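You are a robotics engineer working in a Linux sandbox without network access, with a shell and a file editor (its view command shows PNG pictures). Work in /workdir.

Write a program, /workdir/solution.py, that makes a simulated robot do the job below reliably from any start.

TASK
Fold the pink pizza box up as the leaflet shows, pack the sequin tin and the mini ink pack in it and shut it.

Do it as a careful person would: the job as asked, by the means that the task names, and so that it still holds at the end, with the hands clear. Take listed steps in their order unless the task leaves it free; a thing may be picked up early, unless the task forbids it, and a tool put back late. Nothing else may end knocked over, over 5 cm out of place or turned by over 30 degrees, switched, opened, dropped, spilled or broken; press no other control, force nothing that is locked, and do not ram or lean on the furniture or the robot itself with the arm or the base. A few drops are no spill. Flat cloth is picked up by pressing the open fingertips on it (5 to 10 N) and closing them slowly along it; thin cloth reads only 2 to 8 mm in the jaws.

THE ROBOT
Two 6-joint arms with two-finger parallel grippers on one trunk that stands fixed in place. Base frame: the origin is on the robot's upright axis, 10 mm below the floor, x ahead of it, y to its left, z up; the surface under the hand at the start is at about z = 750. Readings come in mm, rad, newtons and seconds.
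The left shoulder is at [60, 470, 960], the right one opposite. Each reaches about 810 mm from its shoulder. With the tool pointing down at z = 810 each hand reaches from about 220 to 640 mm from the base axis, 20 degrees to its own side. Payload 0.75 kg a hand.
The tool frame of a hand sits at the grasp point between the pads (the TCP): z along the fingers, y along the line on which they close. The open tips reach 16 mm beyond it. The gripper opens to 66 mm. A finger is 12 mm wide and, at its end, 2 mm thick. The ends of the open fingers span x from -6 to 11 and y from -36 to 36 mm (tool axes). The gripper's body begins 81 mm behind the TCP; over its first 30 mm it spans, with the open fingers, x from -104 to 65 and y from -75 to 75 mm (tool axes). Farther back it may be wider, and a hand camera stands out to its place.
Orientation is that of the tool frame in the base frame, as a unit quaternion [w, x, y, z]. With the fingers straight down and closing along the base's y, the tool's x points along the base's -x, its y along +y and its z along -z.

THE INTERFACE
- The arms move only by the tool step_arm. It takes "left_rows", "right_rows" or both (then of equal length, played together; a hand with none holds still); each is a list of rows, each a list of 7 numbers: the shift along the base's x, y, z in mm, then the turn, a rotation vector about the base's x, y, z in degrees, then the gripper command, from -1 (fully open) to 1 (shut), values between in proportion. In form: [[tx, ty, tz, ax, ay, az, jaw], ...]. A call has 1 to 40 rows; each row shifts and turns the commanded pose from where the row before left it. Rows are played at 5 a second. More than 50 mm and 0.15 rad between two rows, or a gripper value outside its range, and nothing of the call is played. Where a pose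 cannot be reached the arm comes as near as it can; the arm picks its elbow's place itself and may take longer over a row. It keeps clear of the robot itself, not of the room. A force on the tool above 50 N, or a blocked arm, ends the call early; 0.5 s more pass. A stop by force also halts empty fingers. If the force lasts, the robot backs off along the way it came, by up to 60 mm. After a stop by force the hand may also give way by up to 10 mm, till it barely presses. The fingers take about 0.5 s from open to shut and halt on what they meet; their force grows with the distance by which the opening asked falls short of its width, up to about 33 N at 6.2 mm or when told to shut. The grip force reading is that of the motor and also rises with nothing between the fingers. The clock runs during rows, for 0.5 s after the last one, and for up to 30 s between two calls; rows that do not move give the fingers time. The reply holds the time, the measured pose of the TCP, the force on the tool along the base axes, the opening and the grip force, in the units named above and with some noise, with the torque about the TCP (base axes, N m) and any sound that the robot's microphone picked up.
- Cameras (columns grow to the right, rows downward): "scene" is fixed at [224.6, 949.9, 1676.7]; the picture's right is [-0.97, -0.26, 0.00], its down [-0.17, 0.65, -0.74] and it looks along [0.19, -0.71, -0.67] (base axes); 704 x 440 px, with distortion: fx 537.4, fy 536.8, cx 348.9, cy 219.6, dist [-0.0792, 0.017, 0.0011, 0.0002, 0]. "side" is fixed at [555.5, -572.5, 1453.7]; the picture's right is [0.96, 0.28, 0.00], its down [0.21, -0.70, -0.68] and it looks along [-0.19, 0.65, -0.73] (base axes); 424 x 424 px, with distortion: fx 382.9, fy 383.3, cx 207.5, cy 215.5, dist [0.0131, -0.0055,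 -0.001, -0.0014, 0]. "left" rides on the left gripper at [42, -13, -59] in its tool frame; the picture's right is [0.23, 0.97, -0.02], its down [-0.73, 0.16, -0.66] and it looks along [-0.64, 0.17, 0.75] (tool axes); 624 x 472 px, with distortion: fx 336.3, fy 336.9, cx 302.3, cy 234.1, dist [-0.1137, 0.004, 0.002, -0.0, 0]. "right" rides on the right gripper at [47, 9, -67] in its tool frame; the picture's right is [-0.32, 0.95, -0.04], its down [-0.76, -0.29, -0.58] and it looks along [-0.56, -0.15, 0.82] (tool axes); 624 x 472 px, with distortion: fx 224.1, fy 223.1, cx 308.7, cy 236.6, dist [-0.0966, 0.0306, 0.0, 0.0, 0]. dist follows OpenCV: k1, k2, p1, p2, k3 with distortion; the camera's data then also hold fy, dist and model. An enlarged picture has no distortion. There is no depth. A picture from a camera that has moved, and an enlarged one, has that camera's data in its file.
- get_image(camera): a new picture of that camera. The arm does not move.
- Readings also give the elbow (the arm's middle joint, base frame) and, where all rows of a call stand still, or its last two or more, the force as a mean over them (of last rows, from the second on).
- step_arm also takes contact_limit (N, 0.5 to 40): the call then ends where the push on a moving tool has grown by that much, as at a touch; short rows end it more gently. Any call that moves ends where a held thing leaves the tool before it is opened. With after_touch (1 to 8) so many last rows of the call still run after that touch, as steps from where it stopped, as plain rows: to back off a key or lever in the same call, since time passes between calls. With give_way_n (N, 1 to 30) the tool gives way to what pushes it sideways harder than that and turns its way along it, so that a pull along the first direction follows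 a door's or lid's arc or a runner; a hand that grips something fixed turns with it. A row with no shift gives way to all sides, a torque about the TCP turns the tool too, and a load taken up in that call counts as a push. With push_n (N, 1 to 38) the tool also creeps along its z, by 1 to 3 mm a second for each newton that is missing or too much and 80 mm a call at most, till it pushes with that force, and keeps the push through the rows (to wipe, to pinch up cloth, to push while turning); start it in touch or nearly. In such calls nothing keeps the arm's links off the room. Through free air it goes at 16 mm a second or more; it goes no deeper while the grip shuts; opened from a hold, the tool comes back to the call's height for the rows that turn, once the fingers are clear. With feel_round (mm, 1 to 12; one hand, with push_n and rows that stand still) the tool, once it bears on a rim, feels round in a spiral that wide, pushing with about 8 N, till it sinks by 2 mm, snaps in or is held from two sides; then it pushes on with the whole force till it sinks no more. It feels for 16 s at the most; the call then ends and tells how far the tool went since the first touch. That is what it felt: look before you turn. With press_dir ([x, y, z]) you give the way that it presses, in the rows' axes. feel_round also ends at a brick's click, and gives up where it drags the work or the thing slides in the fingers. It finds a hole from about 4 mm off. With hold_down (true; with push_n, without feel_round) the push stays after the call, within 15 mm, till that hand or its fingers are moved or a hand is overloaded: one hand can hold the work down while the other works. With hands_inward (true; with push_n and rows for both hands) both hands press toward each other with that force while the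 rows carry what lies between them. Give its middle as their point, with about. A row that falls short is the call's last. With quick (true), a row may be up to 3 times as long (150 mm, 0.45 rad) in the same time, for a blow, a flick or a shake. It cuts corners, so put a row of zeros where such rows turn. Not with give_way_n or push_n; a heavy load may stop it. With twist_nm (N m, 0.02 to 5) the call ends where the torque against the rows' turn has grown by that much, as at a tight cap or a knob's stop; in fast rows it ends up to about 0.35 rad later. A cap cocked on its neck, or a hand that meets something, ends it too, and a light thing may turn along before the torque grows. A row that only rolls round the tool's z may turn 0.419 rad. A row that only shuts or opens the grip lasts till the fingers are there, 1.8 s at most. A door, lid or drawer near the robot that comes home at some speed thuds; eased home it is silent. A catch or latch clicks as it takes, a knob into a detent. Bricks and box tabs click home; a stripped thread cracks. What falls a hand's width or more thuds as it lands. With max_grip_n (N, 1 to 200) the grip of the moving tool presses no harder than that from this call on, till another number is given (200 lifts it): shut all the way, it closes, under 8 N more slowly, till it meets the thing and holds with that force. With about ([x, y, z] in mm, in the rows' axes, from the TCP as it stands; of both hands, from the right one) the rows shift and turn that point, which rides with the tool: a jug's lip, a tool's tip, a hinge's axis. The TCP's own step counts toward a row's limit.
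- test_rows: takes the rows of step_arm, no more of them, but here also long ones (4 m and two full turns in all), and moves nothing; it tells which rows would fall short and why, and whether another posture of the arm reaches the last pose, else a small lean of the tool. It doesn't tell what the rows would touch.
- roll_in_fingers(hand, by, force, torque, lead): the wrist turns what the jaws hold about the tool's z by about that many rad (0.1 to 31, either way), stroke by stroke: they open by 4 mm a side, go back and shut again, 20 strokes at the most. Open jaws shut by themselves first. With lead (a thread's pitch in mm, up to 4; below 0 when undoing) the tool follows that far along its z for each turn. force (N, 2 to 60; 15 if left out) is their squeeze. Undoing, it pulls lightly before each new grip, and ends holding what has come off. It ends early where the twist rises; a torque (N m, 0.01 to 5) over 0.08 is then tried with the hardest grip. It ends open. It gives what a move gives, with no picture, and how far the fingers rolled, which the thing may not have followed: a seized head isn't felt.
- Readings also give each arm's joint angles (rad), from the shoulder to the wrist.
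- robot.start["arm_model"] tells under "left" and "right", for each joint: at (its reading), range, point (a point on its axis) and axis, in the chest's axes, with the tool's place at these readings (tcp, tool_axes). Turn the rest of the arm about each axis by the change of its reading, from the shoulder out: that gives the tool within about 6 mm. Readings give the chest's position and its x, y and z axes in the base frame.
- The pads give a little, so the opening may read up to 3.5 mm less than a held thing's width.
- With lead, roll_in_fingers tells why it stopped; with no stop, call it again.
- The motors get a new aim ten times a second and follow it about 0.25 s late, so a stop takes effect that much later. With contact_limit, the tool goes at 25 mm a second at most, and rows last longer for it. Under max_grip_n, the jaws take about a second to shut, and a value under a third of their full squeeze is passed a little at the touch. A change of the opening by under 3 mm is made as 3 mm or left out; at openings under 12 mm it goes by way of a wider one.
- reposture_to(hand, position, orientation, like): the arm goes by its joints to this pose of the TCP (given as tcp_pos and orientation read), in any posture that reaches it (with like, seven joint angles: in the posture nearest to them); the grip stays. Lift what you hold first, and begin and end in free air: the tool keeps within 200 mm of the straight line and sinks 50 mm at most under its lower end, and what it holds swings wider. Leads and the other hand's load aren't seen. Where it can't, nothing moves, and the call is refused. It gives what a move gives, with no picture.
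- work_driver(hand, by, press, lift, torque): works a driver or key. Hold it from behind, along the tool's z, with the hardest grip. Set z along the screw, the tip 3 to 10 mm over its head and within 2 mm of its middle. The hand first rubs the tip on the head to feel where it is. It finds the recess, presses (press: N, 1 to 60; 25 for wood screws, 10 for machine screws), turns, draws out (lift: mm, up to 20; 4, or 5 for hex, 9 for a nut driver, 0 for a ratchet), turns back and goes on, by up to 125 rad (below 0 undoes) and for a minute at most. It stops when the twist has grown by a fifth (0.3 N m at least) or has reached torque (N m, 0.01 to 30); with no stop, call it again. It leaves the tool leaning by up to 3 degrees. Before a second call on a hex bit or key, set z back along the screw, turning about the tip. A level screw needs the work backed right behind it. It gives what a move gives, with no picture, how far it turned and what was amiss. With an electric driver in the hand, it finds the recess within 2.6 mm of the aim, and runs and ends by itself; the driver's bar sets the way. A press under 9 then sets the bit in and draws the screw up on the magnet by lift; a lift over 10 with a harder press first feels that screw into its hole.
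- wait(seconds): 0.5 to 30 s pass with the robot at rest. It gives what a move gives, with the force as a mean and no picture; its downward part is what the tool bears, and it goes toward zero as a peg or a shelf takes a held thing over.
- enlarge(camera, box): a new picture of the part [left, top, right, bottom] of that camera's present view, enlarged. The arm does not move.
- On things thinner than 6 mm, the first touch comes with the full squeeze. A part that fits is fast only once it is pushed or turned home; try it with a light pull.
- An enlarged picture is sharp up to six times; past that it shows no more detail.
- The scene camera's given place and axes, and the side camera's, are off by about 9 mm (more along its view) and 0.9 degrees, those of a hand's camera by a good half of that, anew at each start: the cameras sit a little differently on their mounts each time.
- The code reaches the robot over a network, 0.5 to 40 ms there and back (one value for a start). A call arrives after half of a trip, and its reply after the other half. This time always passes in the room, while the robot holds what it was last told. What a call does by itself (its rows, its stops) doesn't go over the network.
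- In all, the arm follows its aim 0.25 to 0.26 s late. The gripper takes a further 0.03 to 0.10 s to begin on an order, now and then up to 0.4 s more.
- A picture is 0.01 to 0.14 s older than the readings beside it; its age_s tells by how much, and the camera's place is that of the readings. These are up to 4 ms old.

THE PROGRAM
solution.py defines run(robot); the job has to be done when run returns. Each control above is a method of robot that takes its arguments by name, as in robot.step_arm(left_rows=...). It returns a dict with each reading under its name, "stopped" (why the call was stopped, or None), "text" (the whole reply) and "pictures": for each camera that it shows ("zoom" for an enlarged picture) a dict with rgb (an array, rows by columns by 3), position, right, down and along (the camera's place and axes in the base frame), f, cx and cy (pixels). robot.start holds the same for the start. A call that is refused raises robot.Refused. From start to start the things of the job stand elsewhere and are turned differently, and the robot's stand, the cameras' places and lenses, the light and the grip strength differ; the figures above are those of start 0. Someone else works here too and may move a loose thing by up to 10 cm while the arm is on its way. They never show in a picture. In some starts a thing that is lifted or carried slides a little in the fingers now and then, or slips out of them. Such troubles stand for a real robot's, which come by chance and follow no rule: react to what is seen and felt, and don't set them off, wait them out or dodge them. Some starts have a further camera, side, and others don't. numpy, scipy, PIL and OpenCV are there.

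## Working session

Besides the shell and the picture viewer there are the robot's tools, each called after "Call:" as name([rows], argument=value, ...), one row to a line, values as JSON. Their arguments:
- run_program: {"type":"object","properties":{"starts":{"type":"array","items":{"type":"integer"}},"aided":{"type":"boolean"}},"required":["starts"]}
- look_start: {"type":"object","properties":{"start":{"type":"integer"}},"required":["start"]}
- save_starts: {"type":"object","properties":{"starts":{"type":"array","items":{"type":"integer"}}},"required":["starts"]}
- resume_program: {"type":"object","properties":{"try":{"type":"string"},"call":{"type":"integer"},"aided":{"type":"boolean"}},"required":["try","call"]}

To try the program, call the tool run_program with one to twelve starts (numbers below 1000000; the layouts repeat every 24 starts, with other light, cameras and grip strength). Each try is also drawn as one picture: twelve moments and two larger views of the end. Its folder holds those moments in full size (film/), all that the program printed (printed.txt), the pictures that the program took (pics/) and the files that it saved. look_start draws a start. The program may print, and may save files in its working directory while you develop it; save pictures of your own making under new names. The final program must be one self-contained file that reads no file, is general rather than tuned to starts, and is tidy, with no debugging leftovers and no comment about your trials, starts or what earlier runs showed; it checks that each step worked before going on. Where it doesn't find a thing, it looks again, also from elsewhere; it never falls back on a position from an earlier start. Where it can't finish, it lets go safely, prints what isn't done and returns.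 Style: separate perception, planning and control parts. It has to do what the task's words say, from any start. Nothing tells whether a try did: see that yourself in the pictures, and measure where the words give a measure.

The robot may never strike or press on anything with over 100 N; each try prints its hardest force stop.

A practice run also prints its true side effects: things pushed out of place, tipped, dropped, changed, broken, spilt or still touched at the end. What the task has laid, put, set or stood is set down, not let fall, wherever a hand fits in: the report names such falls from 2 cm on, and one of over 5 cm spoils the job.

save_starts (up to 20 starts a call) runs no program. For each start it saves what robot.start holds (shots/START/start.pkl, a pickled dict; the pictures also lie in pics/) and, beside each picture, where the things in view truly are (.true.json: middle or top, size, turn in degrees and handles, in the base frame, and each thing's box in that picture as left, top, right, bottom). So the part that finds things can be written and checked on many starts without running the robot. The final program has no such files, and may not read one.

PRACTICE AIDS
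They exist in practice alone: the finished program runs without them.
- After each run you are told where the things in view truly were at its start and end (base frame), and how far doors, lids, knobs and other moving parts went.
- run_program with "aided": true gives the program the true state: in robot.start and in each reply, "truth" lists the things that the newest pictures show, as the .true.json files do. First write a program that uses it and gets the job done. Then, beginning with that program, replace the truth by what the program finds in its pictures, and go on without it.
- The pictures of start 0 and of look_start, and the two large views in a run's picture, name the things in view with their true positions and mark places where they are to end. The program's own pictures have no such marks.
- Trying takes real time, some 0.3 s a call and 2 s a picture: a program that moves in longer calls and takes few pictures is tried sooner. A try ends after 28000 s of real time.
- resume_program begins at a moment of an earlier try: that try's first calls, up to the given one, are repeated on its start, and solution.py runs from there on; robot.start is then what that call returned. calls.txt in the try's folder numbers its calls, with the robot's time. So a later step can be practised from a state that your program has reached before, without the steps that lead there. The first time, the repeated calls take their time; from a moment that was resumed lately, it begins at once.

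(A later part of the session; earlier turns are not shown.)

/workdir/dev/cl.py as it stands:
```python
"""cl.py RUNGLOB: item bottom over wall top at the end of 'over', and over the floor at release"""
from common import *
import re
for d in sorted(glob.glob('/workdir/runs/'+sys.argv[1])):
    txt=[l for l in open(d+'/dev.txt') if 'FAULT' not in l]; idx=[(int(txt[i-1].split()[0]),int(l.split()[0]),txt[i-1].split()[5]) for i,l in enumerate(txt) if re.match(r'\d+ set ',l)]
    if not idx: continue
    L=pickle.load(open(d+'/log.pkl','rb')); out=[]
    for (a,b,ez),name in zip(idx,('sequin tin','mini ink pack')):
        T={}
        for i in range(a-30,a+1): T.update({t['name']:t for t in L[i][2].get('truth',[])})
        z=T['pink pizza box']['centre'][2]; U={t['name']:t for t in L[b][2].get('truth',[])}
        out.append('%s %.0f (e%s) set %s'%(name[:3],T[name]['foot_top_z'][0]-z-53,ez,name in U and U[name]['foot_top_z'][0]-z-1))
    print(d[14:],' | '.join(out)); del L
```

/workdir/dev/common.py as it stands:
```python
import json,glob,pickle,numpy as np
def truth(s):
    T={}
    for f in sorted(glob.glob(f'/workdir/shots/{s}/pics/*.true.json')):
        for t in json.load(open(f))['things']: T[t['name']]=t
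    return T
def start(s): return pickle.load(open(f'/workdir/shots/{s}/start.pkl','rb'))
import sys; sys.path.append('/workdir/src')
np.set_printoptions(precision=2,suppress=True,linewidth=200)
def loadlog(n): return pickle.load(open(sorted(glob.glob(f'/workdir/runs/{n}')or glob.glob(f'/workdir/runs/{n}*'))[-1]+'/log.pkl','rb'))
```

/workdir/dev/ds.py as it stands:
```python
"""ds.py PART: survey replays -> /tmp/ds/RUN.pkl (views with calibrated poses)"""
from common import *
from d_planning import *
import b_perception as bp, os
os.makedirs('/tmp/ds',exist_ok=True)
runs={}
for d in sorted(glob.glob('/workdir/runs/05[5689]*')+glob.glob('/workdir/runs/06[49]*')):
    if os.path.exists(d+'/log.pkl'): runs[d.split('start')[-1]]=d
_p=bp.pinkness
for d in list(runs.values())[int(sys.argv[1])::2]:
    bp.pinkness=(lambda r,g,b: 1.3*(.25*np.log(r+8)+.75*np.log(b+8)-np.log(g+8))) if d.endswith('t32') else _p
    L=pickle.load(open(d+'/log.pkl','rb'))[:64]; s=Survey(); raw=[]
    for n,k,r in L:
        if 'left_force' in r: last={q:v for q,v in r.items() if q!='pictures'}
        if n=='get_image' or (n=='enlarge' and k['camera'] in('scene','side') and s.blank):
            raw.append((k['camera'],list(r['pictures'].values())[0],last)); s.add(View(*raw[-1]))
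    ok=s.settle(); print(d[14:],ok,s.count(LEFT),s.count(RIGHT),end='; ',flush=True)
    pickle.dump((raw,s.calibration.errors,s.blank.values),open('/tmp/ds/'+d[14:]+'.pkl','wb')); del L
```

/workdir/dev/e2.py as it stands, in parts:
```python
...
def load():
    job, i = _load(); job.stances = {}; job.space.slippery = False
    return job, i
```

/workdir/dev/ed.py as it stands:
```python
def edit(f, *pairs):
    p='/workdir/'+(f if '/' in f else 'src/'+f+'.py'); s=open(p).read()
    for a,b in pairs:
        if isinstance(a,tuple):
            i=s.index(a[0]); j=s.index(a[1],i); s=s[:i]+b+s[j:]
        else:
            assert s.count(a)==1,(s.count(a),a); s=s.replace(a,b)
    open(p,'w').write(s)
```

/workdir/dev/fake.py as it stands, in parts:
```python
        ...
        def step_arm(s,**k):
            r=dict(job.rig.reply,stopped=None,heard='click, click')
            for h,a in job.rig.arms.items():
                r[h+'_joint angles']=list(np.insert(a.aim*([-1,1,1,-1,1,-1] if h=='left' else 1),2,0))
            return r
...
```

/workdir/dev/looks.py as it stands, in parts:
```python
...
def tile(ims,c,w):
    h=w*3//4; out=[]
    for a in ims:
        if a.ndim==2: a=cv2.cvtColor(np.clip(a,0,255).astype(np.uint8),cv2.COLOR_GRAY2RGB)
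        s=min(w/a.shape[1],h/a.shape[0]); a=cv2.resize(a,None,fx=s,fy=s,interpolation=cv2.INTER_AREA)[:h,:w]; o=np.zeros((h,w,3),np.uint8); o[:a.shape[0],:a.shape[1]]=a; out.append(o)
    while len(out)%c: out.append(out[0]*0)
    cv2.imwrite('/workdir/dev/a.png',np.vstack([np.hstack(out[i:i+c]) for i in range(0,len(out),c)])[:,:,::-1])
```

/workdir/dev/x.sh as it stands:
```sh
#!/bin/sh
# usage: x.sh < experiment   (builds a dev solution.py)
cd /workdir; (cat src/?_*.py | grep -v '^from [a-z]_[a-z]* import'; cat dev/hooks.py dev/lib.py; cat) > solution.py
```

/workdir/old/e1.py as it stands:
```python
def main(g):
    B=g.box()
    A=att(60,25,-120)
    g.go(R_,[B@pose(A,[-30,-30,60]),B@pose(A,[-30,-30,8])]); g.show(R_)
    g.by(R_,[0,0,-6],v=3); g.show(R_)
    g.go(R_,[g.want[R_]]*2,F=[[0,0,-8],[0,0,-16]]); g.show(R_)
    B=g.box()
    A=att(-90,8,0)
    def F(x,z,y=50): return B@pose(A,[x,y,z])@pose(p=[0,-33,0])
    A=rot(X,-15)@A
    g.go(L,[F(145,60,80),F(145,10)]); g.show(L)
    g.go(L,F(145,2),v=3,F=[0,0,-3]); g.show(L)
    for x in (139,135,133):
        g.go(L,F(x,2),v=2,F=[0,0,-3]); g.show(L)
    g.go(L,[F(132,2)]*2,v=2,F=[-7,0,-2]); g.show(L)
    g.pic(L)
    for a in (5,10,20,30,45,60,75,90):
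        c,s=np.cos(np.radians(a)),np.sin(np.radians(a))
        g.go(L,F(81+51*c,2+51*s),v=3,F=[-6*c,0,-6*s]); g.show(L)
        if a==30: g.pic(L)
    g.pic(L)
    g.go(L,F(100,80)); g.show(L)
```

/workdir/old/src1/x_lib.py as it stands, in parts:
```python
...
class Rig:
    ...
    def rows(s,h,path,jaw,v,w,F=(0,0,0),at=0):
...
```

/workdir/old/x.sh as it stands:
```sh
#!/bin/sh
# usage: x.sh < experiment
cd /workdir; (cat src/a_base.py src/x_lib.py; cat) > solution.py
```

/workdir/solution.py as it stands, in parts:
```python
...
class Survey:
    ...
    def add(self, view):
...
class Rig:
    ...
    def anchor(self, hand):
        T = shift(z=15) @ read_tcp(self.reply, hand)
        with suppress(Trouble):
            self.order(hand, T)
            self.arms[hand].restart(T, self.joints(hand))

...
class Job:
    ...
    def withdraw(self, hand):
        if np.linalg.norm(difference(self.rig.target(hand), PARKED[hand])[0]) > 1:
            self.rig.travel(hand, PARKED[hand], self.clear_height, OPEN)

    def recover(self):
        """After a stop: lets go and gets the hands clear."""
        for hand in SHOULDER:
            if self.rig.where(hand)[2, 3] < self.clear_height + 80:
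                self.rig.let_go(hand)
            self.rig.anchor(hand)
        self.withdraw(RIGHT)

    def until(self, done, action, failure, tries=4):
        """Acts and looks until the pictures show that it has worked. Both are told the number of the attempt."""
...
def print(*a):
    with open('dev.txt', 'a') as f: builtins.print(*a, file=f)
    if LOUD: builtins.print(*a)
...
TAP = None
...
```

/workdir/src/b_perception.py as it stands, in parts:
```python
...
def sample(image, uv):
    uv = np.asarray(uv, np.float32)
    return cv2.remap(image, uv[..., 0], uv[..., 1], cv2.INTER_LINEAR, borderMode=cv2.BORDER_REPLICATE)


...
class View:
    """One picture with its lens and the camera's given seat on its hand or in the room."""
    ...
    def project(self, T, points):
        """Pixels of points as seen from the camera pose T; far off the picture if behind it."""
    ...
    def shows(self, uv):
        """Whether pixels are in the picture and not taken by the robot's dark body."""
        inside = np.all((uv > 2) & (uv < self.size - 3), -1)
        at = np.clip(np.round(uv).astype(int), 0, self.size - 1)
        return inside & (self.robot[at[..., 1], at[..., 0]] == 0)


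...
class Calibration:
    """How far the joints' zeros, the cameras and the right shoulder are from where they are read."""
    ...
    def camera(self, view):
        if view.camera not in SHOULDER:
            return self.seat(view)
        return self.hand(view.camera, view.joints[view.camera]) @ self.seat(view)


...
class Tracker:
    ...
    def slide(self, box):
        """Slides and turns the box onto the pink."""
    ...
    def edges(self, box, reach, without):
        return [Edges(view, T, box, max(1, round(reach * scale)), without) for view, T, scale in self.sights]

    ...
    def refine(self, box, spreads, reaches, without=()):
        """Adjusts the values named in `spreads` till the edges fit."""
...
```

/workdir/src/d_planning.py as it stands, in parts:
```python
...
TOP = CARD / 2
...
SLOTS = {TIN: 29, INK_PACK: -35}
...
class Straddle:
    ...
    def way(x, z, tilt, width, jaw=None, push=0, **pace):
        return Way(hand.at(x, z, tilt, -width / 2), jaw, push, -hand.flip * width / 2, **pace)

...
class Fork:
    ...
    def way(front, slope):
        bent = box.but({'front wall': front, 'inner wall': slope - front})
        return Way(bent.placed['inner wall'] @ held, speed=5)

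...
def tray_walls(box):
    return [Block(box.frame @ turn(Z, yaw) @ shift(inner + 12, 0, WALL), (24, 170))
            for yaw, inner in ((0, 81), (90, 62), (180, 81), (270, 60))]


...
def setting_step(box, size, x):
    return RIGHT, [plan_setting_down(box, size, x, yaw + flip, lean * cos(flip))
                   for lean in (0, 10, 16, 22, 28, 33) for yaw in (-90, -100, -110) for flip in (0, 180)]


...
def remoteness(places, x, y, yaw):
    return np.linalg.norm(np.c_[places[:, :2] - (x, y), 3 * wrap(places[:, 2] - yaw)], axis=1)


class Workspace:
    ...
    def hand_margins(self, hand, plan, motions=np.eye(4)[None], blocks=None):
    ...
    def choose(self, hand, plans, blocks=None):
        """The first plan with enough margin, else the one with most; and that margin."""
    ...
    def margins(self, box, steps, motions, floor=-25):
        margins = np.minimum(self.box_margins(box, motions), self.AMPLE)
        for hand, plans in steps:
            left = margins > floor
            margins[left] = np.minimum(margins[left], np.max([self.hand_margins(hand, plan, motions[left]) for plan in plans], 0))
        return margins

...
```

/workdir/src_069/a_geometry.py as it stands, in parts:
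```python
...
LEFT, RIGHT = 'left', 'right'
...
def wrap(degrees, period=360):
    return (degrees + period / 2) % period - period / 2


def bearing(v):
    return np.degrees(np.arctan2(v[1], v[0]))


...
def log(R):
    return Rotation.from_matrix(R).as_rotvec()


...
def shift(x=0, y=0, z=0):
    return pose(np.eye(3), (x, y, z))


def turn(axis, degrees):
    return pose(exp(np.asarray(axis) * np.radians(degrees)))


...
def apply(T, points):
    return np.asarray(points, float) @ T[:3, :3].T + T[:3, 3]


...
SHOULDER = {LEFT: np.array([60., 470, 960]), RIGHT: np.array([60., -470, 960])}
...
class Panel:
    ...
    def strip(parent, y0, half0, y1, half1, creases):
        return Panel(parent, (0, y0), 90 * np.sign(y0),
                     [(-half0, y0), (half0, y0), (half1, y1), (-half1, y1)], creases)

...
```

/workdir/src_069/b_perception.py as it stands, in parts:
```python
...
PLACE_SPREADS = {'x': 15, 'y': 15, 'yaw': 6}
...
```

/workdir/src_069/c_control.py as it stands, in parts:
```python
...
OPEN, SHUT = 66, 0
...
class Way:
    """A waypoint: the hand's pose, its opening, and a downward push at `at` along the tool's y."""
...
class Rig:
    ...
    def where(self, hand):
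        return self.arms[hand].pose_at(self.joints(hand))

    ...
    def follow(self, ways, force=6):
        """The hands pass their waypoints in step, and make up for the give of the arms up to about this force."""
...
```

```bash
cd /workdir/dev; cat > e.py <<'EOF'
from ed import edit
edit('e_job',
("                    if ways is over:\n","                    if ways is over or ways is set_down:\n"),
("""        self.until(lambda _: self.box[name] > 87 - 5 * len(peaks) > 55, fold, f'the {name} does not stay up', 18)
""","""        self.until(lambda _: peaks and self.box[name] > 87 - 5 * len(peaks) > 55, fold, f'the {name} does not stay up', 18)
"""),
("""            job.recover()
            return""","""            with suppress(Trouble, robot.Refused):
                job.recover()
            return"""),
("        except (Trouble, robot.Refused) as trouble:\n            print(f'Stopped","        except Exception as trouble:\n            print(f'Stopped"),
("""            self.rig.anchor(hand)
        self.withdraw(RIGHT)
""","""            self.rig.anchor(hand)
        with suppress(Trouble):
            self.withdraw(RIGHT)
"""))
EOF
python3 e.py; cat > final.sh <<'EOF'
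#!/bin/sh
# builds the final solution.py (to $1 if given)
cd /workdir; python3 - "${1:-solution.py}" <<'PY'
import glob,re,sys
parts=[]
for f in sorted(glob.glob('src/?_*.py')):
    L=[l for l in open(f) if not re.match(r"from [a-z]_[a-z]* import|\s*show\(|\s*print\(TAP|\s*print\('   seen|\s*if fault: print|\s*print\('ASTRAY|\s*self\.last =",l)]
    parts.append(''.join(L).strip('\n'))
open(sys.argv[1],'w').write('\n\n\n'.join(parts)+'\n')
PY
EOF
chmod +x final.sh; ./final.sh /tmp/final.py
cat > lint.py <<'EOF'
import ast,re,collections,builtins
s=open('/tmp/final.py').read(); t=ast.parse(s)
c=collections.Counter(re.findall(r'[A-Za-z_]\w*',s)); defs=set()
for n in ast.walk(t):
    if isinstance(n,(ast.FunctionDef,ast.ClassDef)): defs.add(n.name)
    elif isinstance(n,ast.Name) and isinstance(n.ctx,ast.Store): defs.add(n.id)
    elif isinstance(n,ast.Attribute) and isinstance(n.ctx,ast.Store): defs.add(n.attr)
    elif isinstance(n,ast.alias): defs.add(n.asname or n.name)
    elif isinstance(n,ast.arg): defs.add(n.arg)
    elif isinstance(n,ast.ExceptHandler) and n.name: defs.add(n.name)
print('unused',[d for d in defs if c[d]<2]); print('undefined',{n.id for n in ast.walk(t) if isinstance(n,ast.Name)}-defs-set(dir(builtins)))
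for f in ast.walk(t):
    if isinstance(f,ast.FunctionDef):
        loads={n.id for n in ast.walk(f) if isinstance(n,ast.Name) and isinstance(n.ctx,ast.Load)}
        u=({n.id for n in ast.walk(f) if isinstance(n,ast.Name) and isinstance(n.ctx,ast.Store)}|{a.arg for a in f.args.args})-loads-{'_','self'}
        if u: print(f.name,u)
print('long',[(i+1,len(l)) for i,l in enumerate(s.split('\n')) if len(l)>120]); print([l.strip() for l in s.split('\n') if 'print(' in l])
EOF
python3 lint.py; cat ../src/a_geometry.py
```

```text
unused ['run', '__getitem__', 'widths']
undefined set()
long [(115, 125), (821, 122), (835, 127), (850, 128), (1100, 122), (1249, 123), (1256, 135), (1360, 122), (1460, 126), (1514, 122), (1572, 129), (1581, 123), (1602, 121), (1645, 128), (1720, 130), (1731, 121), (1763, 122), (2002, 123), (2214, 122)]
["print('Trying again:', trouble)", "print(f'Stopped: {trouble}. Not done: ' + '; '.join(name for name, _ in stages[number:]) + '.')", "print('The box is folded, packed and shut.')"]
"""Folds the pizza box as its leaflet shows, packs the tin and the ink pack, and shuts it.

Lengths are in mm and angles in degrees, but for joint angles and rotation vectors (rad).
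"""
import re
from contextlib import suppress
from itertools import accumulate, product, chain, repeat

import cv2
import numpy as np
from scipy.ndimage import binary_opening
from scipy.optimize import least_squares, minimize
from scipy.spatial.transform import Rotation

# ======================================================================================
# Geometry
# ======================================================================================

X, Y, Z = np.eye(3)
LEFT, RIGHT = 'left', 'right'


def sin(degrees):
    return np.sin(np.radians(degrees))


def cos(degrees):
    return np.cos(np.radians(degrees))


def wrap(degrees, period=360):
    return (degrees + period / 2) % period - period / 2


def bearing(v):
    return np.degrees(np.arctan2(v[1], v[0]))


def unit(v):
    v = np.asarray(v, float)
    return v / np.maximum(np.linalg.norm(v, axis=-1, keepdims=True), 1e-9)


def exp(vector):
    return cv2.Rodrigues(np.asarray(vector, float))[0]


def log(R):
    return Rotation.from_matrix(R).as_rotvec()


def pose(R, p=(0, 0, 0)):
    T = np.eye(4)
    T[:3, :3], T[:3, 3] = R, p
    return T


def shift(x=0, y=0, z=0):
    return pose(np.eye(3), (x, y, z))


def turn(axis, degrees):
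    return pose(exp(np.asarray(axis) * np.radians(degrees)))


def inv(T):
    return pose(T[:3, :3].T, -T[:3, :3].T @ T[:3, 3])


def apply(T, points):
    return np.asarray(points, float) @ T[:3, :3].T + T[:3, 3]


def small_motion(six):
    return pose(exp(six[:3]), six[3:])


def difference(A, B):
    """The shift and the rotation vector, in base axes, that lead from pose A to pose B."""
    return B[:3, 3] - A[:3, 3], log(B[:3, :3] @ A[:3, :3].T)


def attitude(yaw, lean=0, toward=0):
    """Fingers down, the camera looking along `yaw`, the wrist leaning to the bearing `toward`."""
    return turn([-sin(toward), cos(toward), 0], lean) @ turn(Z, yaw) @ turn(Y, 180)


class Block:
    """An upright block with rounded corners. Its frame lies in the middle of its top."""

    def __init__(self, frame, size, rounding=0):
        self.frame, self.size, self.rounding = frame, np.asarray(size, float), rounding
        self.top, self.yaw = frame[:3, 3], bearing(frame[:3, 0])

    def beside(self, points):
        """The distance of points from its outline, seen from above; negative inside."""
        out = np.abs(apply(inv(self.frame), points)[..., :2]) - self.size[:2] / 2 + self.rounding
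        return np.linalg.norm(np.maximum(out, 0), axis=-1) + np.minimum(out.max(-1), 0) - self.rounding

    def distance(self, points):
        above = points[..., 2] - self.top[2]
        return np.maximum(self.beside(points), np.where(above > -3, above, -np.inf))


# ---- The arms. Poses of a hand are those of the point midway between its fingertips. ----

SHOULDER = {LEFT: np.array([60., 470, 960]), RIGHT: np.array([60., -470, 960])}
UPPER_ARM = np.array([59.55, 0, 300])
FOREARM, HAND_LENGTH, FULL_STRETCH = 300, 216, 602
TCP_TO_TIP = shift(z=16)
JOINT_LOW = np.radians([-170, -100, 22, -172, -100, -172])
JOINT_HIGH = np.radians([170, 69, 176, 172, 124, 172])
LEAST_WRIST_BEND = np.radians(7)
HAND_BODY = np.array([(x, s * y, z) for s in (-1, 1) for x, y, z in (
    (-15, 75, -97), (15, 75, -97), (-104, 25, -100), (68, 28, -72), (68, 28, -100), (-30, 35, -190), (30, 35, -190))], float)
PLATFORM_FRONT, PLATFORM_TOP, ARM_FOOT_RADIUS = 183, 848, 130


def about_y(a):
    c, s = np.cos(a), np.sin(a)
    return np.array([[c, 0, s], [0, 1, 0], [-s, 0, c]])


def about_z(a):
    c, s = np.cos(a), np.sin(a)
    return np.array([[c, -s, 0], [s, c, 0], [0, 0, 1]])


def arm_chain(hand, q):
    """The hand's pose, and a point on each joint's axis with that axis."""
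    waist = about_z(q[0])
    upper = waist @ about_y(q[1])
    fore = upper @ about_y(q[2])
    rolled = fore @ about_z(q[3])
    tool = rolled @ about_y(q[4]) @ about_z(q[5])
    shoulder = SHOULDER[hand]
    elbow = shoulder + upper @ UPPER_ARM
    wrist = elbow + FOREARM * fore[:, 2]
    points = np.array([shoulder, shoulder, elbow, wrist, wrist, wrist])
    axes = np.array([Z, waist[:, 1], waist[:, 1], fore[:, 2], rolled[:, 1], tool[:, 2]])
    return pose(tool, wrist + HAND_LENGTH * tool[:, 2]), points, axes


def forward(hand, q):
    return arm_chain(hand, q)[0]


def inverse(hand, T):
    """The joint angles for poses of the hand. For a pose too far away, the elbow is beyond its limit."""
    x, y, z = np.moveaxis(T[..., :3, 3] - HAND_LENGTH * T[..., :3, 2] - SHOULDER[hand], -1, 0)
    upper, crank = np.linalg.norm(UPPER_ARM), np.arctan2(UPPER_ARM[0], UPPER_ARM[2])
    c = (x * x + y * y + z * z - upper ** 2 - FOREARM ** 2) / (2 * upper * FOREARM)
    bend, waist = np.arccos(np.clip(c, -1, 1)) - np.maximum(c - 1, 0), np.arctan2(y, x)
    lift = np.arctan2(np.hypot(x, y), z) - crank - np.arctan2(FOREARM * np.sin(bend), upper + FOREARM * c)
    fore = Rotation.from_euler('ZY', np.stack([waist, lift + bend + crank], -1).reshape(-1, 2)).as_matrix()
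    M = fore.swapaxes(1, 2).reshape(T[..., :3, :3].shape) @ T[..., :3, :3]
    return np.stack([waist, lift, bend + crank, np.arctan2(M[..., 1, 2], M[..., 0, 2]),
                     np.arccos(np.clip(M[..., 2, 2], -1, 1)), np.arctan2(M[..., 2, 1], -M[..., 2, 0])], -1)


def hand_outline(jaw):
    """Points on the outside of the tapering fingers and of the hand's body."""
    return np.r_[[(x, s * (jaw / 2 + 2 + back / 4), -back) for back in (0, 12, 25, 40, 55, 75) for s in (-1, 1)
                  for x in (-4.3 - 0.21 * back, 7.7 + min(0.51 * back, 22))], HAND_BODY]


def gravity_torques(hand, q):
    T, points, axes = arm_chain(hand, q)
    shoulder, elbow, wrist = points[[0, 2, 3]]
    masses = [(1, (shoulder + elbow) / 2, 0.8), (2, (elbow + wrist) / 2, 0.75),
              (5, wrist + 90 * T[:3, 2] - 12 * T[:3, 0], 0.75)]
    torques = np.zeros(6)
    for last, centre, mass in masses:
        moments = (np.cross(centre - points, -9.81e-3 * mass * Z) * axes).sum(1)
        torques[:last + 1] += moments[:last + 1]
    return torques


def read_joints(reply, hand):
    q = np.delete(np.array(reply[hand + '_joint angles']), 2)
    return q * [-1, 1, 1, -1, 1, -1] if hand == LEFT else q


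def read_tcp(reply, hand):
    w, x, y, z = reply[hand + '_orientation']
    return pose(Rotation.from_quat([x, y, z, w]).as_matrix(), reply[hand + '_tcp_pos'])


# ---- The box. Its frame lies in the middle of the base's card: x across, y toward the lid. ----

CARD = 1.6
WALL = 52.0
HALF_WIDTH, HALF_LENGTH = 81.0, 64.6
SIDES = {'left': -1, 'right': 1}


class Panel:
    """A convex piece of the flat blank. `creases` numbers the edges that are not cut."""

    def __init__(self, parent, pivot, outward, corners, creases):
        self.parent = parent
        self.hinge = shift(*pivot) @ turn(Z, outward)
        self.unhinge = inv(self.hinge)
        self.corners = np.array([(x, y, 0.) for x, y in corners])
        self.edges = np.roll(self.corners, -1, 0) - self.corners
        self.normals = unit(np.cross(self.edges, Z))
        self.normals *= np.sign(self.normals[0] @ (self.corners[0] - self.corners.mean(0)))
        self.cut = [i for i in range(len(corners)) if i not in creases]


def make_panels():
    def strip(parent, y0, half0, y1, half1, creases):
        return Panel(parent, (0, y0), 90 * np.sign(y0),
                     [(-half0, y0), (half0, y0), (half1, y1), (-half1, y1)], creases)

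    panels = {'base': strip(None, -64.6, 81, 64.6, 81, (0, 1, 2, 3)),
              'front wall': strip('base', -64.6, 82.3, -116.6, 82.3, (0, 2)),
              'wall top': strip('front wall', -116.6, 78.7, -121.4, 78.7, (0, 2)),
              'inner wall': strip('wall top', -121.4, 78.7, -171.3, 75.9, (0,)),
              'back wall': strip('base', 64.6, 81.3, 116.7, 81.3, (0, 2)),
              'lid': strip('back wall', 116.7, 77.2, 238.6, 77.2, (0, 1, 2, 3)),
              'lid flap': strip('lid', 238.6, 73.7, 282.7, 61.7, (0,))}
    for side, s in SIDES.items():
        def piece(parent, pivot, outward, corners, creases):
            return Panel(parent, (s * pivot[0], pivot[1]), outward,
                         [(s * x, y) for x, y in corners], creases)
        wall = side + ' side'
        panels[wall] = piece('base', (81, 0), 90 - 90 * s,
                             [(81, -62.3), (81, 62.3), (133, 62.3), (133, -62.3)], (0, 1, 3))
        panels[side + ' front ear'] = piece(wall, (81, -62.3), -90, [
            (83.5, -62.3), (131.7, -62.3), (131.7, -101), (122, -121.6), (83.5, -121.6)], (0,))
        panels[side + ' back ear'] = piece(wall, (81, 62.3), 90, [
            (83.5, 62.3), (131.7, 62.3), (131.7, 99.5), (122, 119), (83.5, 119)], (0,))
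        panels[side + ' lid wing'] = piece('lid', (77.2, 116.7), 90 - 90 * s, [
            (77.2, 233.8), (77.2, 121.6), (86, 123.2), (95.8, 129.2), (105.3, 139.8), (114.3, 153.8),
            (122.9, 170.8), (122.9, 216.3)], (0,))
    return panels


PANELS = make_panels()
HINGES = [name for name in PANELS if name != 'base']
CORNER_COUNTS = np.cumsum([len(panel.corners) for panel in PANELS.values()])


def hanging_on(names):
    """These panels and all that move with them."""
    found = []
    for name in HINGES:
        if name in names or PANELS[name].parent in found:
            found.append(name)
    return found


class Box:
    """Where the box is and how far each crease is folded."""

    def __init__(self, values):
        self.values = {'roll': 0., 'pitch': 0., **dict.fromkeys(HINGES, 0.), **values}
        v = self.values
        self.frame = (shift(v['x'], v['y'], v['z']) @ turn(Z, v['yaw'])
                      @ turn(X, v['pitch']) @ turn(Y, v['roll']))
        self.placed = {'base': self.frame}
        for name in HINGES:
            self.placed[name] = self.hinge(name) @ turn(Y, -v[name]) @ PANELS[name].unhinge

    def __getitem__(self, name):
        return self.values[name]

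    def but(self, changes):
        return Box({**self.values, **dict(changes)})

    def hinge(self, name):
        """The frame of a crease: x along the unfolded flap, z to the side that it folds to."""
        return self.placed[PANELS[name].parent] @ PANELS[name].hinge

    def corners(self, name):
        return apply(self.placed[name], PANELS[name].corners)

    def all_corners(self):
        return np.concatenate([self.corners(name) for name in PANELS])

    @property
    def top(self):
        return self.all_corners()[:, 2].max()
```

```bash
cd /workdir; grep -n "'roll'\|'pitch'" src/*.py | cut -c1-100; awk 'length>120 {print FILENAME":"FNR": "$0}' src/*.py | grep -v "print(TAP"
```

```text
src/a_geometry.py:258:        self.values = {'roll': 0., 'pitch': 0., **dict.fromkeys(HINGES, 0.), *
src/a_geometry.py:261:                      @ turn(X, v['pitch']) @ turn(Y, v['roll']))
src/a_geometry.py:115:     (-15, 75, -97), (15, 75, -97), (-104, 25, -100), (68, 28, -72), (68, 28, -100), (-30, 35, -190), (30, 35, -190))], float)
src/b_perception.py:538:                                    * np.where(edges.outline, 1, 0.5) for edges, (_, T, scale) in zip(found, self.sights)])
src/b_perception.py:552:                 x = solve(lambda x: soften(edges.misses(shift(*x) @ T, box) / scale, reach / 4)[edges.outline], (1, 1, 0.3), x)
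src/b_perception.py:567:         return max((self.refine(start, PLACE_SPREADS, (16, 8, 4, 2), without) for start in (*starts, *map(self.slide, starts))),
src/c_control.py:180:             self.reply = self.robot.step_arm(**{hand + '_rows': r[done:done + 40] for hand, r in rows.items()}, **options)
src/d_planning.py:75:     """One fingertip holds the card down, `foot` beyond a flap's crease; the other pinches the flap's edge and lifts it."""
src/d_planning.py:82:     touch, press = ([way(foot, TOP, start_tilt, gap, push=force, speed=3) for force in forces] for forces in ((0, 7, 7), (push, push)))
src/d_planning.py:186:                 yield [Way(shift(z=9) @ start, OPEN)], [Way(start, speed=3), Way(start, push=push), Way(start, push=push),
src/d_planning.py:286:     return [before], [Way(shift(z=9) @ T, speed=12), Way(T, speed=3)] + [Way(T, push=push)] * 2, [Way(shift(z=5) @ T), before]
src/d_planning.py:340:     carry = [Way(pose((turn(Z, a) @ start)[:3, :3], point), speed=15) for a, point in zip(np.linspace(0, spin, 12), path)]
src/d_planning.py:398:     return RIGHT, [([Way(shift(z=9) @ T, 30)], [Way(T, push=force, speed=3) for force in (0, 5, 10, 15, 18, 18)]) for T in poses]
src/d_planning.py:407:     return LEFT, [plan_wall_fold(hand, angle, lean, peak, rest) for lean in sorted(leans) for hand in straddles(box, name)]
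src/d_planning.py:428:     return RIGHT, [plan_pressing(box, 25, -160, attitude(*turned), 4, 13) for turned in ((-30, 44, -90), (-15, 40, -95))]
src/d_planning.py:471:     return [[Way(motion @ way.T, way.jaw and min(OPEN, way.jaw + wider), way.push, way.at, way.speed, way.spin) for way in part]
src/d_planning.py:546:             margins[left] = np.minimum(margins[left], np.max([self.hand_margins(hand, plan, motions[left]) for plan in plans], 0))
src/d_planning.py:557:         way, turning = remoteness(places, box['x'], box['y'], box['yaw'] * flat), np.abs(wrap(places[:, 2] - box['yaw']))
src/d_planning.py:589:             spins = np.arange(-360, 361, 15 if thing.rounding else 180) + wrap(bearing(high[:3, 1]) - 90 - thing.yaw, 180)
src/e_job.py:235:         self.until(lambda _: peaks and self.box[name] > 87 - 5 * len(peaks) > 55, fold, f'the {name} does not stay up', 18)
src/e_job.py:457:             rig.follow({LEFT: lower[-1:] * 2, RIGHT: repeat(Way(shift(*nudge * self.box.frame[:3, 1]) @ guide[-1].T))}, 9)
```

```bash
cd /workdir/dev; cat > t.py <<'EOF'
from common import *
from d_planning import *
from looks import tile
ims=[]
for s in ('069_start121','069_start30','069_start3','069_start98','069_start47','069_start28','069_start33','069_start24','069_start31'):
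    L=pickle.load(open(f'/workdir/runs/{s}/log.pkl','rb'))[:64]; t=None
    for n,k,r in L:
        for x in r.get('truth',[]):
            if 'leaflet' in x['name']: t=x
    del L
    raw,err,vals=pickle.load(open(f'/tmp/ds/{s}.pkl','rb')); cal=Calibration(err)
    F=shift(*t['centre'])@turn(Z,t['yaw'])@turn(X,60)
    u,v=np.meshgrid(np.linspace(-230,230,520),np.linspace(170,-170,390)); P=apply(F,np.stack([u,v,0*u],-1))
    best=None
    for r in raw:
        w=View(*r); T=cal.camera(w); uv=w.project(T,P); sc=w.shows(uv).mean()**4*np.linalg.norm(uv[0,0]-uv[-1,-1]).clip(0,500)
        if best is None or sc>best[0]: best=sc,sample(w.rgb,uv)
    ims.append(best[1])
tile(ims,3,480)
EOF
python3 t.py
```

```text
Traceback (most recent call last):
  File "/workdir/dev/t.py", line 12, in <module>
    F=shift(*t['centre'])@turn(Z,t['yaw'])@turn(X,60)
             ~^^^^^^^^^^
TypeError: 'NoneType' object is not subscriptable
```

```bash
cd /workdir/dev; sed -i "s/'rb'))\[:64\]; t=None/'rb')); t=None/; s/^    del L$/    del L\n    if t is None: print('none',s); continue/" t.py; python3 t.py
cat > e.py <<'EOF'
from ed import edit
edit('a_geometry',
("{'roll': 0., 'pitch': 0., **dict","{**dict"),
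(("        self.frame = (shift(v['x']","        self.placed = {"),"        self.frame = shift(v['x'], v['y'], v['z']) @ turn(Z, v['yaw'])\n"),
("(68, 28, -100), (-30, 35","(68, 28, -100),\n    (-30, 35"),
("from itertools import accumulate, product, chain, repeat","from itertools import accumulate, chain, product, repeat"))
edit('b_perception',
("        self.widths = {hand: reading[hand + '_grip_width'] for hand in SHOULDER}\n",""),
("* np.where(edges.outline, 1, 0.5) for edges,","* np.where(edges.outline, 1, 0.5)\n                                   for edges,"),
("reach / 4)[edges.outline], (1, 1, 0.3), x)","reach / 4)[edges.outline],\n                          (1, 1, 0.3), x)"),
("        return max((self.refine(start, PLACE_SPREADS, (16, 8, 4, 2), without) for start in (*starts, *map(self.slide, starts))),",
 "        starts = *starts, *map(self.slide, starts)\n        return max((self.refine(start, PLACE_SPREADS, (16, 8, 4, 2), without) for start in starts),"))
edit('c_control',
("            self.reply = self.robot.step_arm(**{hand + '_rows': r[done:done + 40] for hand, r in rows.items()}, **options)",
 "            call = {hand + '_rows': r[done:done + 40] for hand, r in rows.items()}\n            self.reply = self.robot.step_arm(**call, **options)"))
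edit('d_planning',
("beyond a flap's crease; the other pinches the flap's edge and lifts it.","beyond a flap's crease; the other lifts the flap by its edge."),
(("    touch, press = ([way(","    pinch = [way("),"""    touch, press = ([way(foot, TOP, start_tilt, gap, push=force, speed=3) for force in forces]
                    for forces in ((0, 7, 7), (push, push)))
"""),
(("                yield [Way(shift(z=9) @ start, OPEN)]","\n\ndef plans_to_move"),"""                yield [Way(shift(z=9) @ start, OPEN)], [Way(start, speed=3), *[Way(start, push=push)] * 2,
                                                        *(Way(T, push=push, speed=6) for T in slide @ end),
                                                        Way(shift(z=30) @ slide[-1] @ end, speed=10)]
"""),
(("    return [before], [Way(shift(z=9)","\n\ndef plan_wing"),"""    pin = [Way(shift(z=9) @ T, speed=12), Way(T, speed=3)] + [Way(T, push=push)] * 2
    return [before], pin, [Way(shift(z=5) @ T), before]
"""),
("point), speed=15) for a, point","point), speed=15)\n             for a, point"),
(("    return RIGHT, [([Way(shift(z=9) @ T, 30)]","\n\ndef prying_step"),"""    forces = 0, 5, 10, 15, 18, 18
    return RIGHT, [([Way(shift(z=9) @ T, 30)], [Way(T, push=force, speed=3) for force in forces]) for T in poses]
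"""),
("lean, peak, rest) for lean in sorted","lean, peak, rest)\n                  for lean in sorted"),
("4, 13) for turned in","4, 13)\n                   for turned in"),
("way.speed, way.spin) for way in part]\n            for part in plan]","way.speed, way.spin)\n             for way in part] for part in plan]"),
("            margins[left] = np.minimum(margins[left], np.max([self.hand_margins(hand, plan, motions[left]) for plan in plans], 0))",
 "            best = np.max([self.hand_margins(hand, plan, motions[left]) for plan in plans], 0)\n            margins[left] = np.minimum(margins[left], best)"),
("        way, turning = remoteness(places, box['x'], box['y'], box['yaw'] * flat), np.abs(wrap(places[:, 2] - box['yaw']))",
 "        way = remoteness(places, box['x'], box['y'], box['yaw'] * flat)\n        turning = np.abs(wrap(places[:, 2] - box['yaw']))"),
("            spins = np.arange(-360, 361, 15 if thing.rounding else 180) + wrap(bearing(high[:3, 1]) - 90 - thing.yaw, 180)",
 "            least_spin = wrap(bearing(high[:3, 1]) - 90 - thing.yaw, 180)\n            spins = least_spin + np.arange(-360, 361, 15 if thing.rounding else 180)"))
edit('e_job',
("> 55, fold, f'the {name} does not stay up', 18)","> 55, fold,\n                   f'the {name} does not stay up', 18)"),
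("            rig.follow({LEFT: lower[-1:] * 2, RIGHT: repeat(Way(shift(*nudge * self.box.frame[:3, 1]) @ guide[-1].T))}, 9)",
 "            further_in = Way(shift(*nudge * self.box.frame[:3, 1]) @ guide[-1].T)\n            rig.follow({LEFT: lower[-1:] * 2, RIGHT: repeat(further_in)}, 9)"))
EOF
python3 e.py; ./final.sh /tmp/final.py; python3 lint.py | head -3
```

```text
none 069_start24
unused ['run', '__getitem__']
undefined set()
long []
```

View /workdir/dev/a.png

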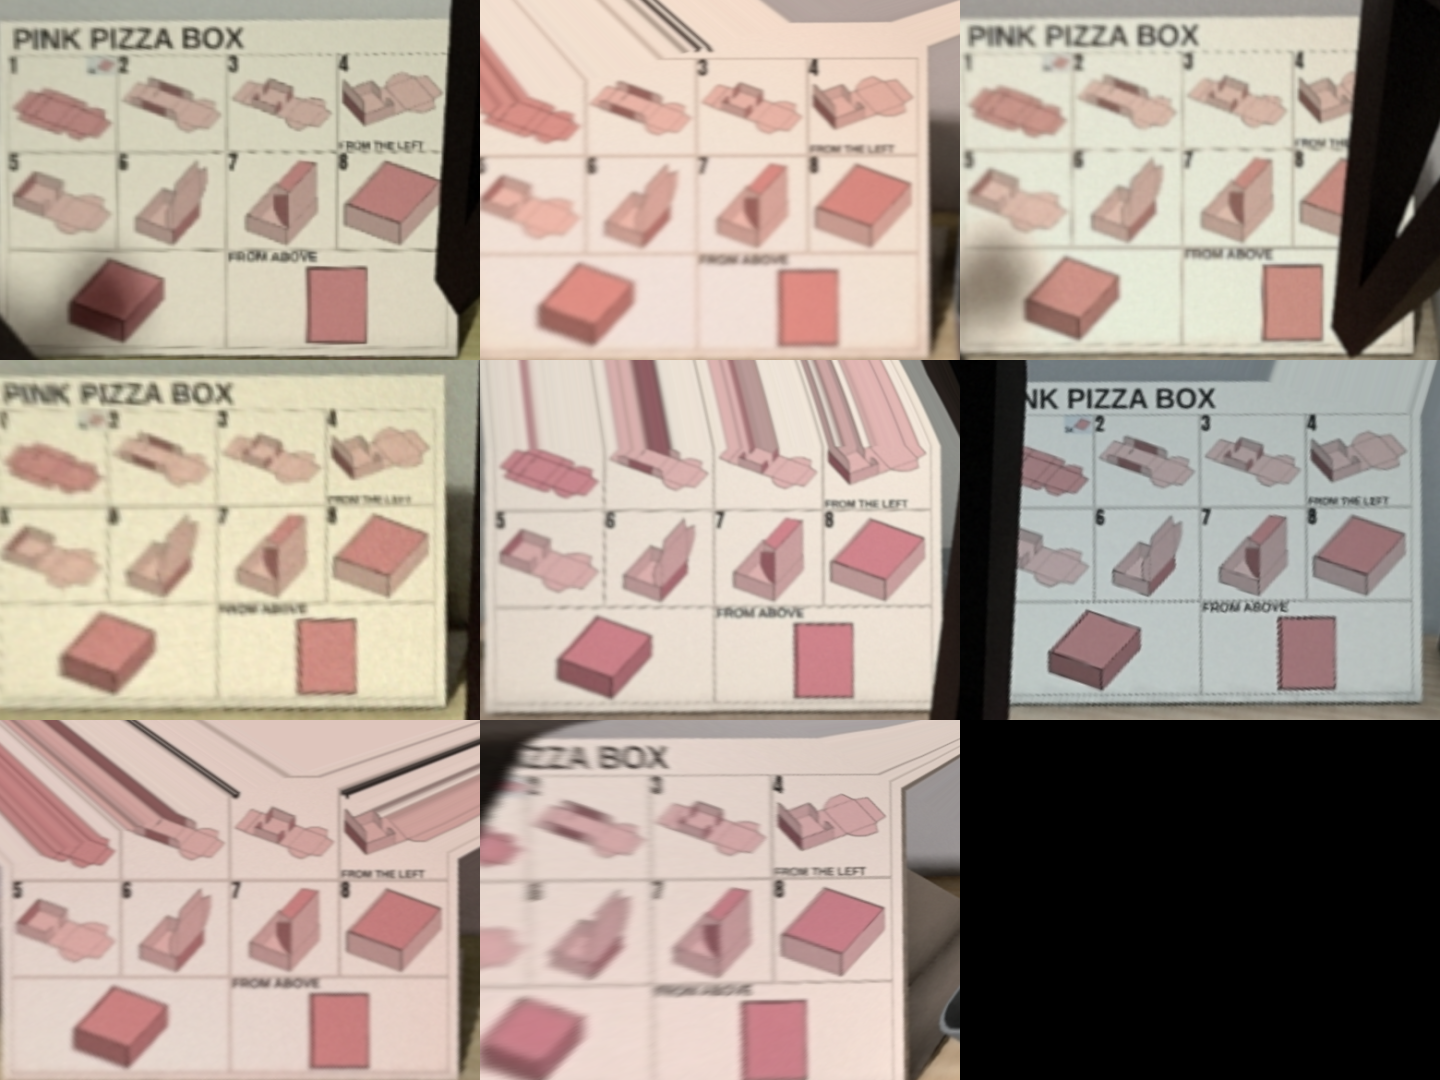

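```bash
cd /workdir/dev; cat fake.py | head -60; export OMP_NUM_THREADS=1 OPENBLAS_NUM_THREADS=1; (timeout 550 python3 fake.py '064*' > /tmp/o0 2>&1 &  timeout 550 python3 fake.py '069*' > /tmp/o1 2>&1; wait); tail -n 14 /tmp/o0 /tmp/o1 | cut -c1-260
```

```text
"""kinematic dry run of the dev build from saved survey states: fake.py RUNGLOB"""
import sys,glob,os,runpy
os.chdir('/tmp'); src=open('/workdir/solution.py').read()
for d in sorted(sum([glob.glob('/workdir/runs/'+a) for a in sys.argv[1:]],[])):
    G={'__name__':'sol'}; exec(src,G); globals().update({k:v for k,v in G.items() if k not in('print','__name__')}); out=[]
    fs=sorted(glob.glob(d+'/state*.pkl'),key=lambda f:int(f.split('state')[1][:-4]))
    if not fs: continue
    class F:
        T={}; n=0; log=[]
        def step_arm(s,**k):
            r=dict(job.rig.reply,stopped=None,heard='click, click')
            for h,a in job.rig.arms.items():
                r[h+'_joint angles']=list(np.insert(a.aim*([-1,1,1,-1,1,-1] if h=='left' else 1),2,0))
            return r
        wait=step_arm
    G['TAP']=F(); (job,_),_=G['_U'](open(fs[0],'rb')).load(); G['print']=lambda *a:out.append(' '.join(map(str,a)).strip().replace('move to ','>')); G['show']=lambda *a:0
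    def look(j):
        j.box=j.box.but(j.expected); j.expected={}; c=j.box.all_corners(); j.go_look(LEFT,(c.min(0)+c.max(0))/2,attitude(*BOX_SEARCH[0][:3]),BOX_SEARCH[0][3])
    def find(j,items,near):
        for *t,h,_ in ITEM_SEARCH[:2]: j.go_look(RIGHT,near,attitude(*t),h)
    Job.look=look; Job.find_items=find; Job.look_closely=lambda *a:0; Job.sight=lambda *a:np.eye(4); job.loose=set(); job.stances={}; job.space.slippery=False; Job.flap_is_inside=lambda j:True; job.fit=1; Rig.squeeze=lambda *a:9; Rig.width=lambda *a:6; Job.holds=lambda *a:True; job.space.packed=[]; Job.recover=lambda j:0
    for a in job.rig.arms.values(): a.push=0; a.behind=np.zeros(6)
    Eyes.tracker=lambda *a:type('x',(),{'has_moved':lambda *a:False})()
    for st in STAGES[1:]:
        name,*args=st.split(); out.append('|'+name.split('_')[-2:][0][:4])
        try: getattr(job,name)(*[G[a] for a in args])
        except Trouble as e: out.append('FAILED %s'%e); break
    print(d.split('start')[1],*out)
import resource; print(resource.getrusage(0).ru_maxrss/1e3,'MB')
==> /tmp/o0 <==
10 |side >434 200 -4 |fold >398 260 -4 |fron |inne >326 140 4 |back |fold >362 120 -12 |pack |pack |shut
13 |side >326 220 6 >422 240 20 |fold >338 240 -4 |fron |inne >326 160 12 |back >326 160 -4 |fold >374 160 -12 |pack >326 140 -12 |pack |shut
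14 |side >326 180 1 >434 200 4 |fold >398 220 -4 |fron |inne >386 140 12 |back |fold >410 140 -4 |pack >386 100 -4 |pack |shut
16 |side >398 380 -42 |fold >398 300 -12 |fron >386 260 -4 |inne >350 160 12 |back |fold >374 160 -12 |pack >374 120 -4 |pack |shut
17 |side >314 180 -7 >434 180 12 |fold >386 200 -4 |fron |inne >350 160 12 |back |fold >374 160 -12 |pack >362 120 -4 |pack |shut
19 |side >434 220 -16 >374 220 12 |fold |fron |inne >374 140 12 |back |fold >374 140 -12 |pack |pack |shut
20 |side >314 160 2 >434 180 12 |fold >386 200 -4 |fron |inne >362 140 12 |back |fold >374 140 -12 |pack >338 120 -4 |pack |shut
21 |side >338 160 7 >434 180 4 |fold >386 200 -4 |fron |inne >386 140 12 |back |fold >410 140 -4 |pack >386 100 -4 |pack |shut
22 |side >374 220 12 |fold >386 220 -4 |fron |inne >374 140 12 |back |fold >374 140 -12 |pack >350 120 -4 |pack |shut
23 |side >326 200 -6 >434 200 4 |fold >398 220 -4 |fron |inne >386 140 12 |back |fold >410 140 -4 |pack >386 100 -4 |pack |shut
3 |side >386 220 36 |fold >362 220 4 |fron |inne >338 160 12 |back >338 160 -4 |fold >374 160 -12 |pack >362 120 -4 |pack |shut
5 |side >410 60 38 >362 80 28 |fold >362 180 -4 |fron |inne >338 140 4 |back |fold >362 120 -12 |pack |pack |shut
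183.208 MB

==> /tmp/o1 <==
10 |side >434 200 -4 |fold >386 240 -4 |fron |inne >326 160 12 |back >326 160 -4 |fold >374 160 -12 |pack >350 120 -4 |pack |shut
121 |side >326 260 30 >398 300 36 |fold >350 240 12 |fron |inne >338 180 28 |back >338 180 -4 |fold >326 140 4 >386 180 -12 |pack >290 160 -4 |pack |shut
21 |side >338 160 7 >434 180 4 |fold >386 200 -4 |fron |inne >386 140 12 |back |fold >410 140 -4 |pack >386 100 -4 |pack |shut
24 |side >434 180 -2 >386 200 20 |fold >374 200 -4 |fron |inne >350 160 12 |back |fold >374 160 -12 |pack >374 120 -4 |pack |shut
28 |side >434 140 17 >350 200 4 |fold |fron |inne >350 140 4 |back |fold >362 120 -12 |pack |pack |shut
3 |side >386 220 36 |fold >362 220 4 |fron |inne >338 160 12 |back >338 160 -4 |fold >374 160 -12 |pack >362 120 -4 |pack |shut
30 |side |fold >374 180 -4 |fron |inne >350 140 4 |back |fold >362 120 -12 |pack |pack |shut
31 |side >314 160 -3 >434 200 4 |fold >386 200 4 |fron |inne >386 140 12 |back |fold >410 140 -4 |pack >386 100 -4 |pack |shut
33 |side >410 200 28 |fold >398 220 -4 |fron |inne >374 140 12 |back |fold >374 140 -12 |pack >350 120 -4 |pack |shut
47 |side >326 200 -6 >434 200 -4 |fold >398 220 -4 |fron |inne >398 140 12 |back |fold >410 140 -4 |pack >398 100 -4 |pack |shut
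98 |side >446 300 4 |fold >422 280 -12 |fron >386 260 -4 |inne >350 160 12 |back |fold >374 160 -12 |pack >362 120 -4 |pack |shut
185.656 MB
```

```bash
cd /workdir/dev; ./x.sh < e1.py; sed -i "s/^        except Trouble as e: out.append('FAILED %s'%e); break/&\n        if name=='pack': out.append('m%.0f'%job.space.last)/" fake.py; export OMP_NUM_THREADS=1 OPENBLAS_NUM_THREADS=1; (timeout 570 python3 fake.py '064*' '059_start[28]' '059_start1[158]' > /tmp/o0 2>&1 &  timeout 570 python3 fake.py '069*' 055_start12 > /tmp/o1 2>&1; wait); cat /tmp/o0 /tmp/o1 | sed -E 's/\|side.*\|fold[^|]*\|pack/pack/' | cut -c1-160
```

```text
11 pack >398 100 -4 m4 |pack m5 |shut
15 pack m4 |pack Trying again: the mini ink pack is out of reach Trying again: the mini ink pack is out of reach Trying again: the mini ink pack is out of reach
18 pack m5 |pack m4 |shut
2 pack >362 120 -4 m5 |pack m3 |shut
8 pack m4 |pack m4 |shut
10 pack m5 |pack m5 |shut
13 pack >326 140 -12 m5 |pack m5 |shut
14 pack >386 100 -4 m5 |pack m5 |shut
16 pack >374 120 -4 m3 |pack m4 |shut
17 pack >362 120 -4 m2 |pack m4 |shut
19 pack m4 |pack m5 |shut
20 pack >338 120 -4 m2 |pack m5 |shut
21 pack >386 100 -4 m5 |pack m5 |shut
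22 pack >350 120 -4 m2 |pack m4 |shut
23 pack >386 100 -4 m2 |pack m4 |shut
3 pack >362 120 -4 m5 |pack m5 |shut
5 pack m4 |pack m4 |shut
186.772 MB
12 pack m3 |pack m4 |shut
10 pack >350 120 -4 m5 |pack m5 |shut
121 pack >290 160 -4 m4 |pack m-6 |shut
21 pack >386 100 -4 m5 |pack m5 |shut
24 pack >374 120 -4 m-0 |pack m4 |shut
28 pack m5 |pack m5 |shut
3 pack >362 120 -4 m5 |pack m5 |shut
30 pack m5 |pack m4 |shut
31 pack >386 100 -4 m4 |pack m4 |shut
33 pack >350 120 -4 m3 |pack m5 |shut
47 pack >398 100 -4 m4 |pack m4 |shut
98 pack >362 120 -4 m5 |pack m3 |shut
183.556 MB
```

```bash
cd /workdir/dev; cat > e.py <<'EOF'
from ed import edit
edit('d_planning',
("def plan_fetching(thing, box, high, spin):","def plan_fetching(thing, box, high, spin, rise):"),
("shift(*14 * Z - before","shift(*rise * Z - before"),
(('        """The plans to fetch an item and',"        self.last = best[0]"),
'''        """The plans to fetch an item and to set it down that have most margin together. A high way in is preferred."""
        thing, others = self.things[item], [block for other, block in self.things.items() if other is not item]
        best = -13, None, None
        for (rise, cost), setting in product(((14, 0), (7, 3), (0, 7)), setting_step(box, thing.size, SLOTS[item])[1]):
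            high = setting[0][0].T
            limit = min(self.hand_margins(RIGHT, setting, blocks=others + tray_walls(box))[0], self.ENOUGH)
            least_spin = wrap(bearing(high[:3, 1]) - 90 - thing.yaw, 180)
            spins = least_spin + np.arange(-360, 361, 15 if thing.rounding else 180)
            if limit - cost > best[0]:
                plans = (plan_fetching(thing, box, high, spin, rise) for spin in sorted(spins, key=abs))
                fetching, margin = self.choose(RIGHT, plans, others)
                best = max(best, (min(margin, limit) - cost, fetching, setting), key=lambda choice: choice[0])
'''),
("        self.last = best[0]\n","        self.last = best[0], best[1] and best[1][3][0].T[2, 3] - best[1][3][-1].T[2, 3]\n"))
EOF
python3 e.py; ./x.sh < e1.py; sed -i "s/'m%.0f'%job.space.last/'m%.0f r%.0f'%job.space.last/" fake.py; export OMP_NUM_THREADS=1 OPENBLAS_NUM_THREADS=1; (timeout 570 python3 fake.py '059_start15' 064_start17 > /tmp/o0 2>&1 &  timeout 570 python3 fake.py 069_start121 069_start24 > /tmp/o1 2>&1; wait); cat /tmp/o0 /tmp/o1 | cut -c1-260; python3 - <<'EOF'
from common import *
for s in (15,1): T=truth(s); print([(T[k]['centre'],T[k]['yaw']) for k in('sequin tin','mini ink pack','small project board')])
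EOF
```

```text
15 |side >290 180 -27 >434 180 12 |fold >386 200 -4 |fron |inne >374 140 12 |back |fold >374 140 -12 |pack m4 r14 |pack Trying again: the mini ink pack is out of reach Trying again: the mini ink pack is out of reach Trying again: the mini ink pack is out of re
17 |side >314 180 -7 >434 180 12 |fold >386 200 -4 |fron |inne >350 160 12 |back |fold >374 160 -12 |pack >362 120 -4 m2 r14 |pack m4 r14 |shut
177.384 MB
121 |side >326 260 30 >398 300 36 |fold >350 240 12 |fron |inne >338 180 28 |back >338 180 -4 |fold >326 140 4 >386 180 -12 |pack >290 160 -4 m4 r14 |pack m-6 r14 |shut
24 |side >434 180 -2 >386 200 20 |fold >374 200 -4 |fron |inne >350 160 12 |back |fold >374 160 -12 |pack >374 120 -4 m-0 r14 |pack m4 r14 |shut
175.684 MB
[([308.0, -245.0, 752.0], 22.0), ([380.0, -286.0, 753.0], -137.0), ([361.0, -273.0, 741.0], -105.0)]
[([458.0, -25.0, 764.0], 148.0), ([357.0, -21.0, 765.0], 96.0), ([395.0, -15.0, 752.0], 92.0)]
```

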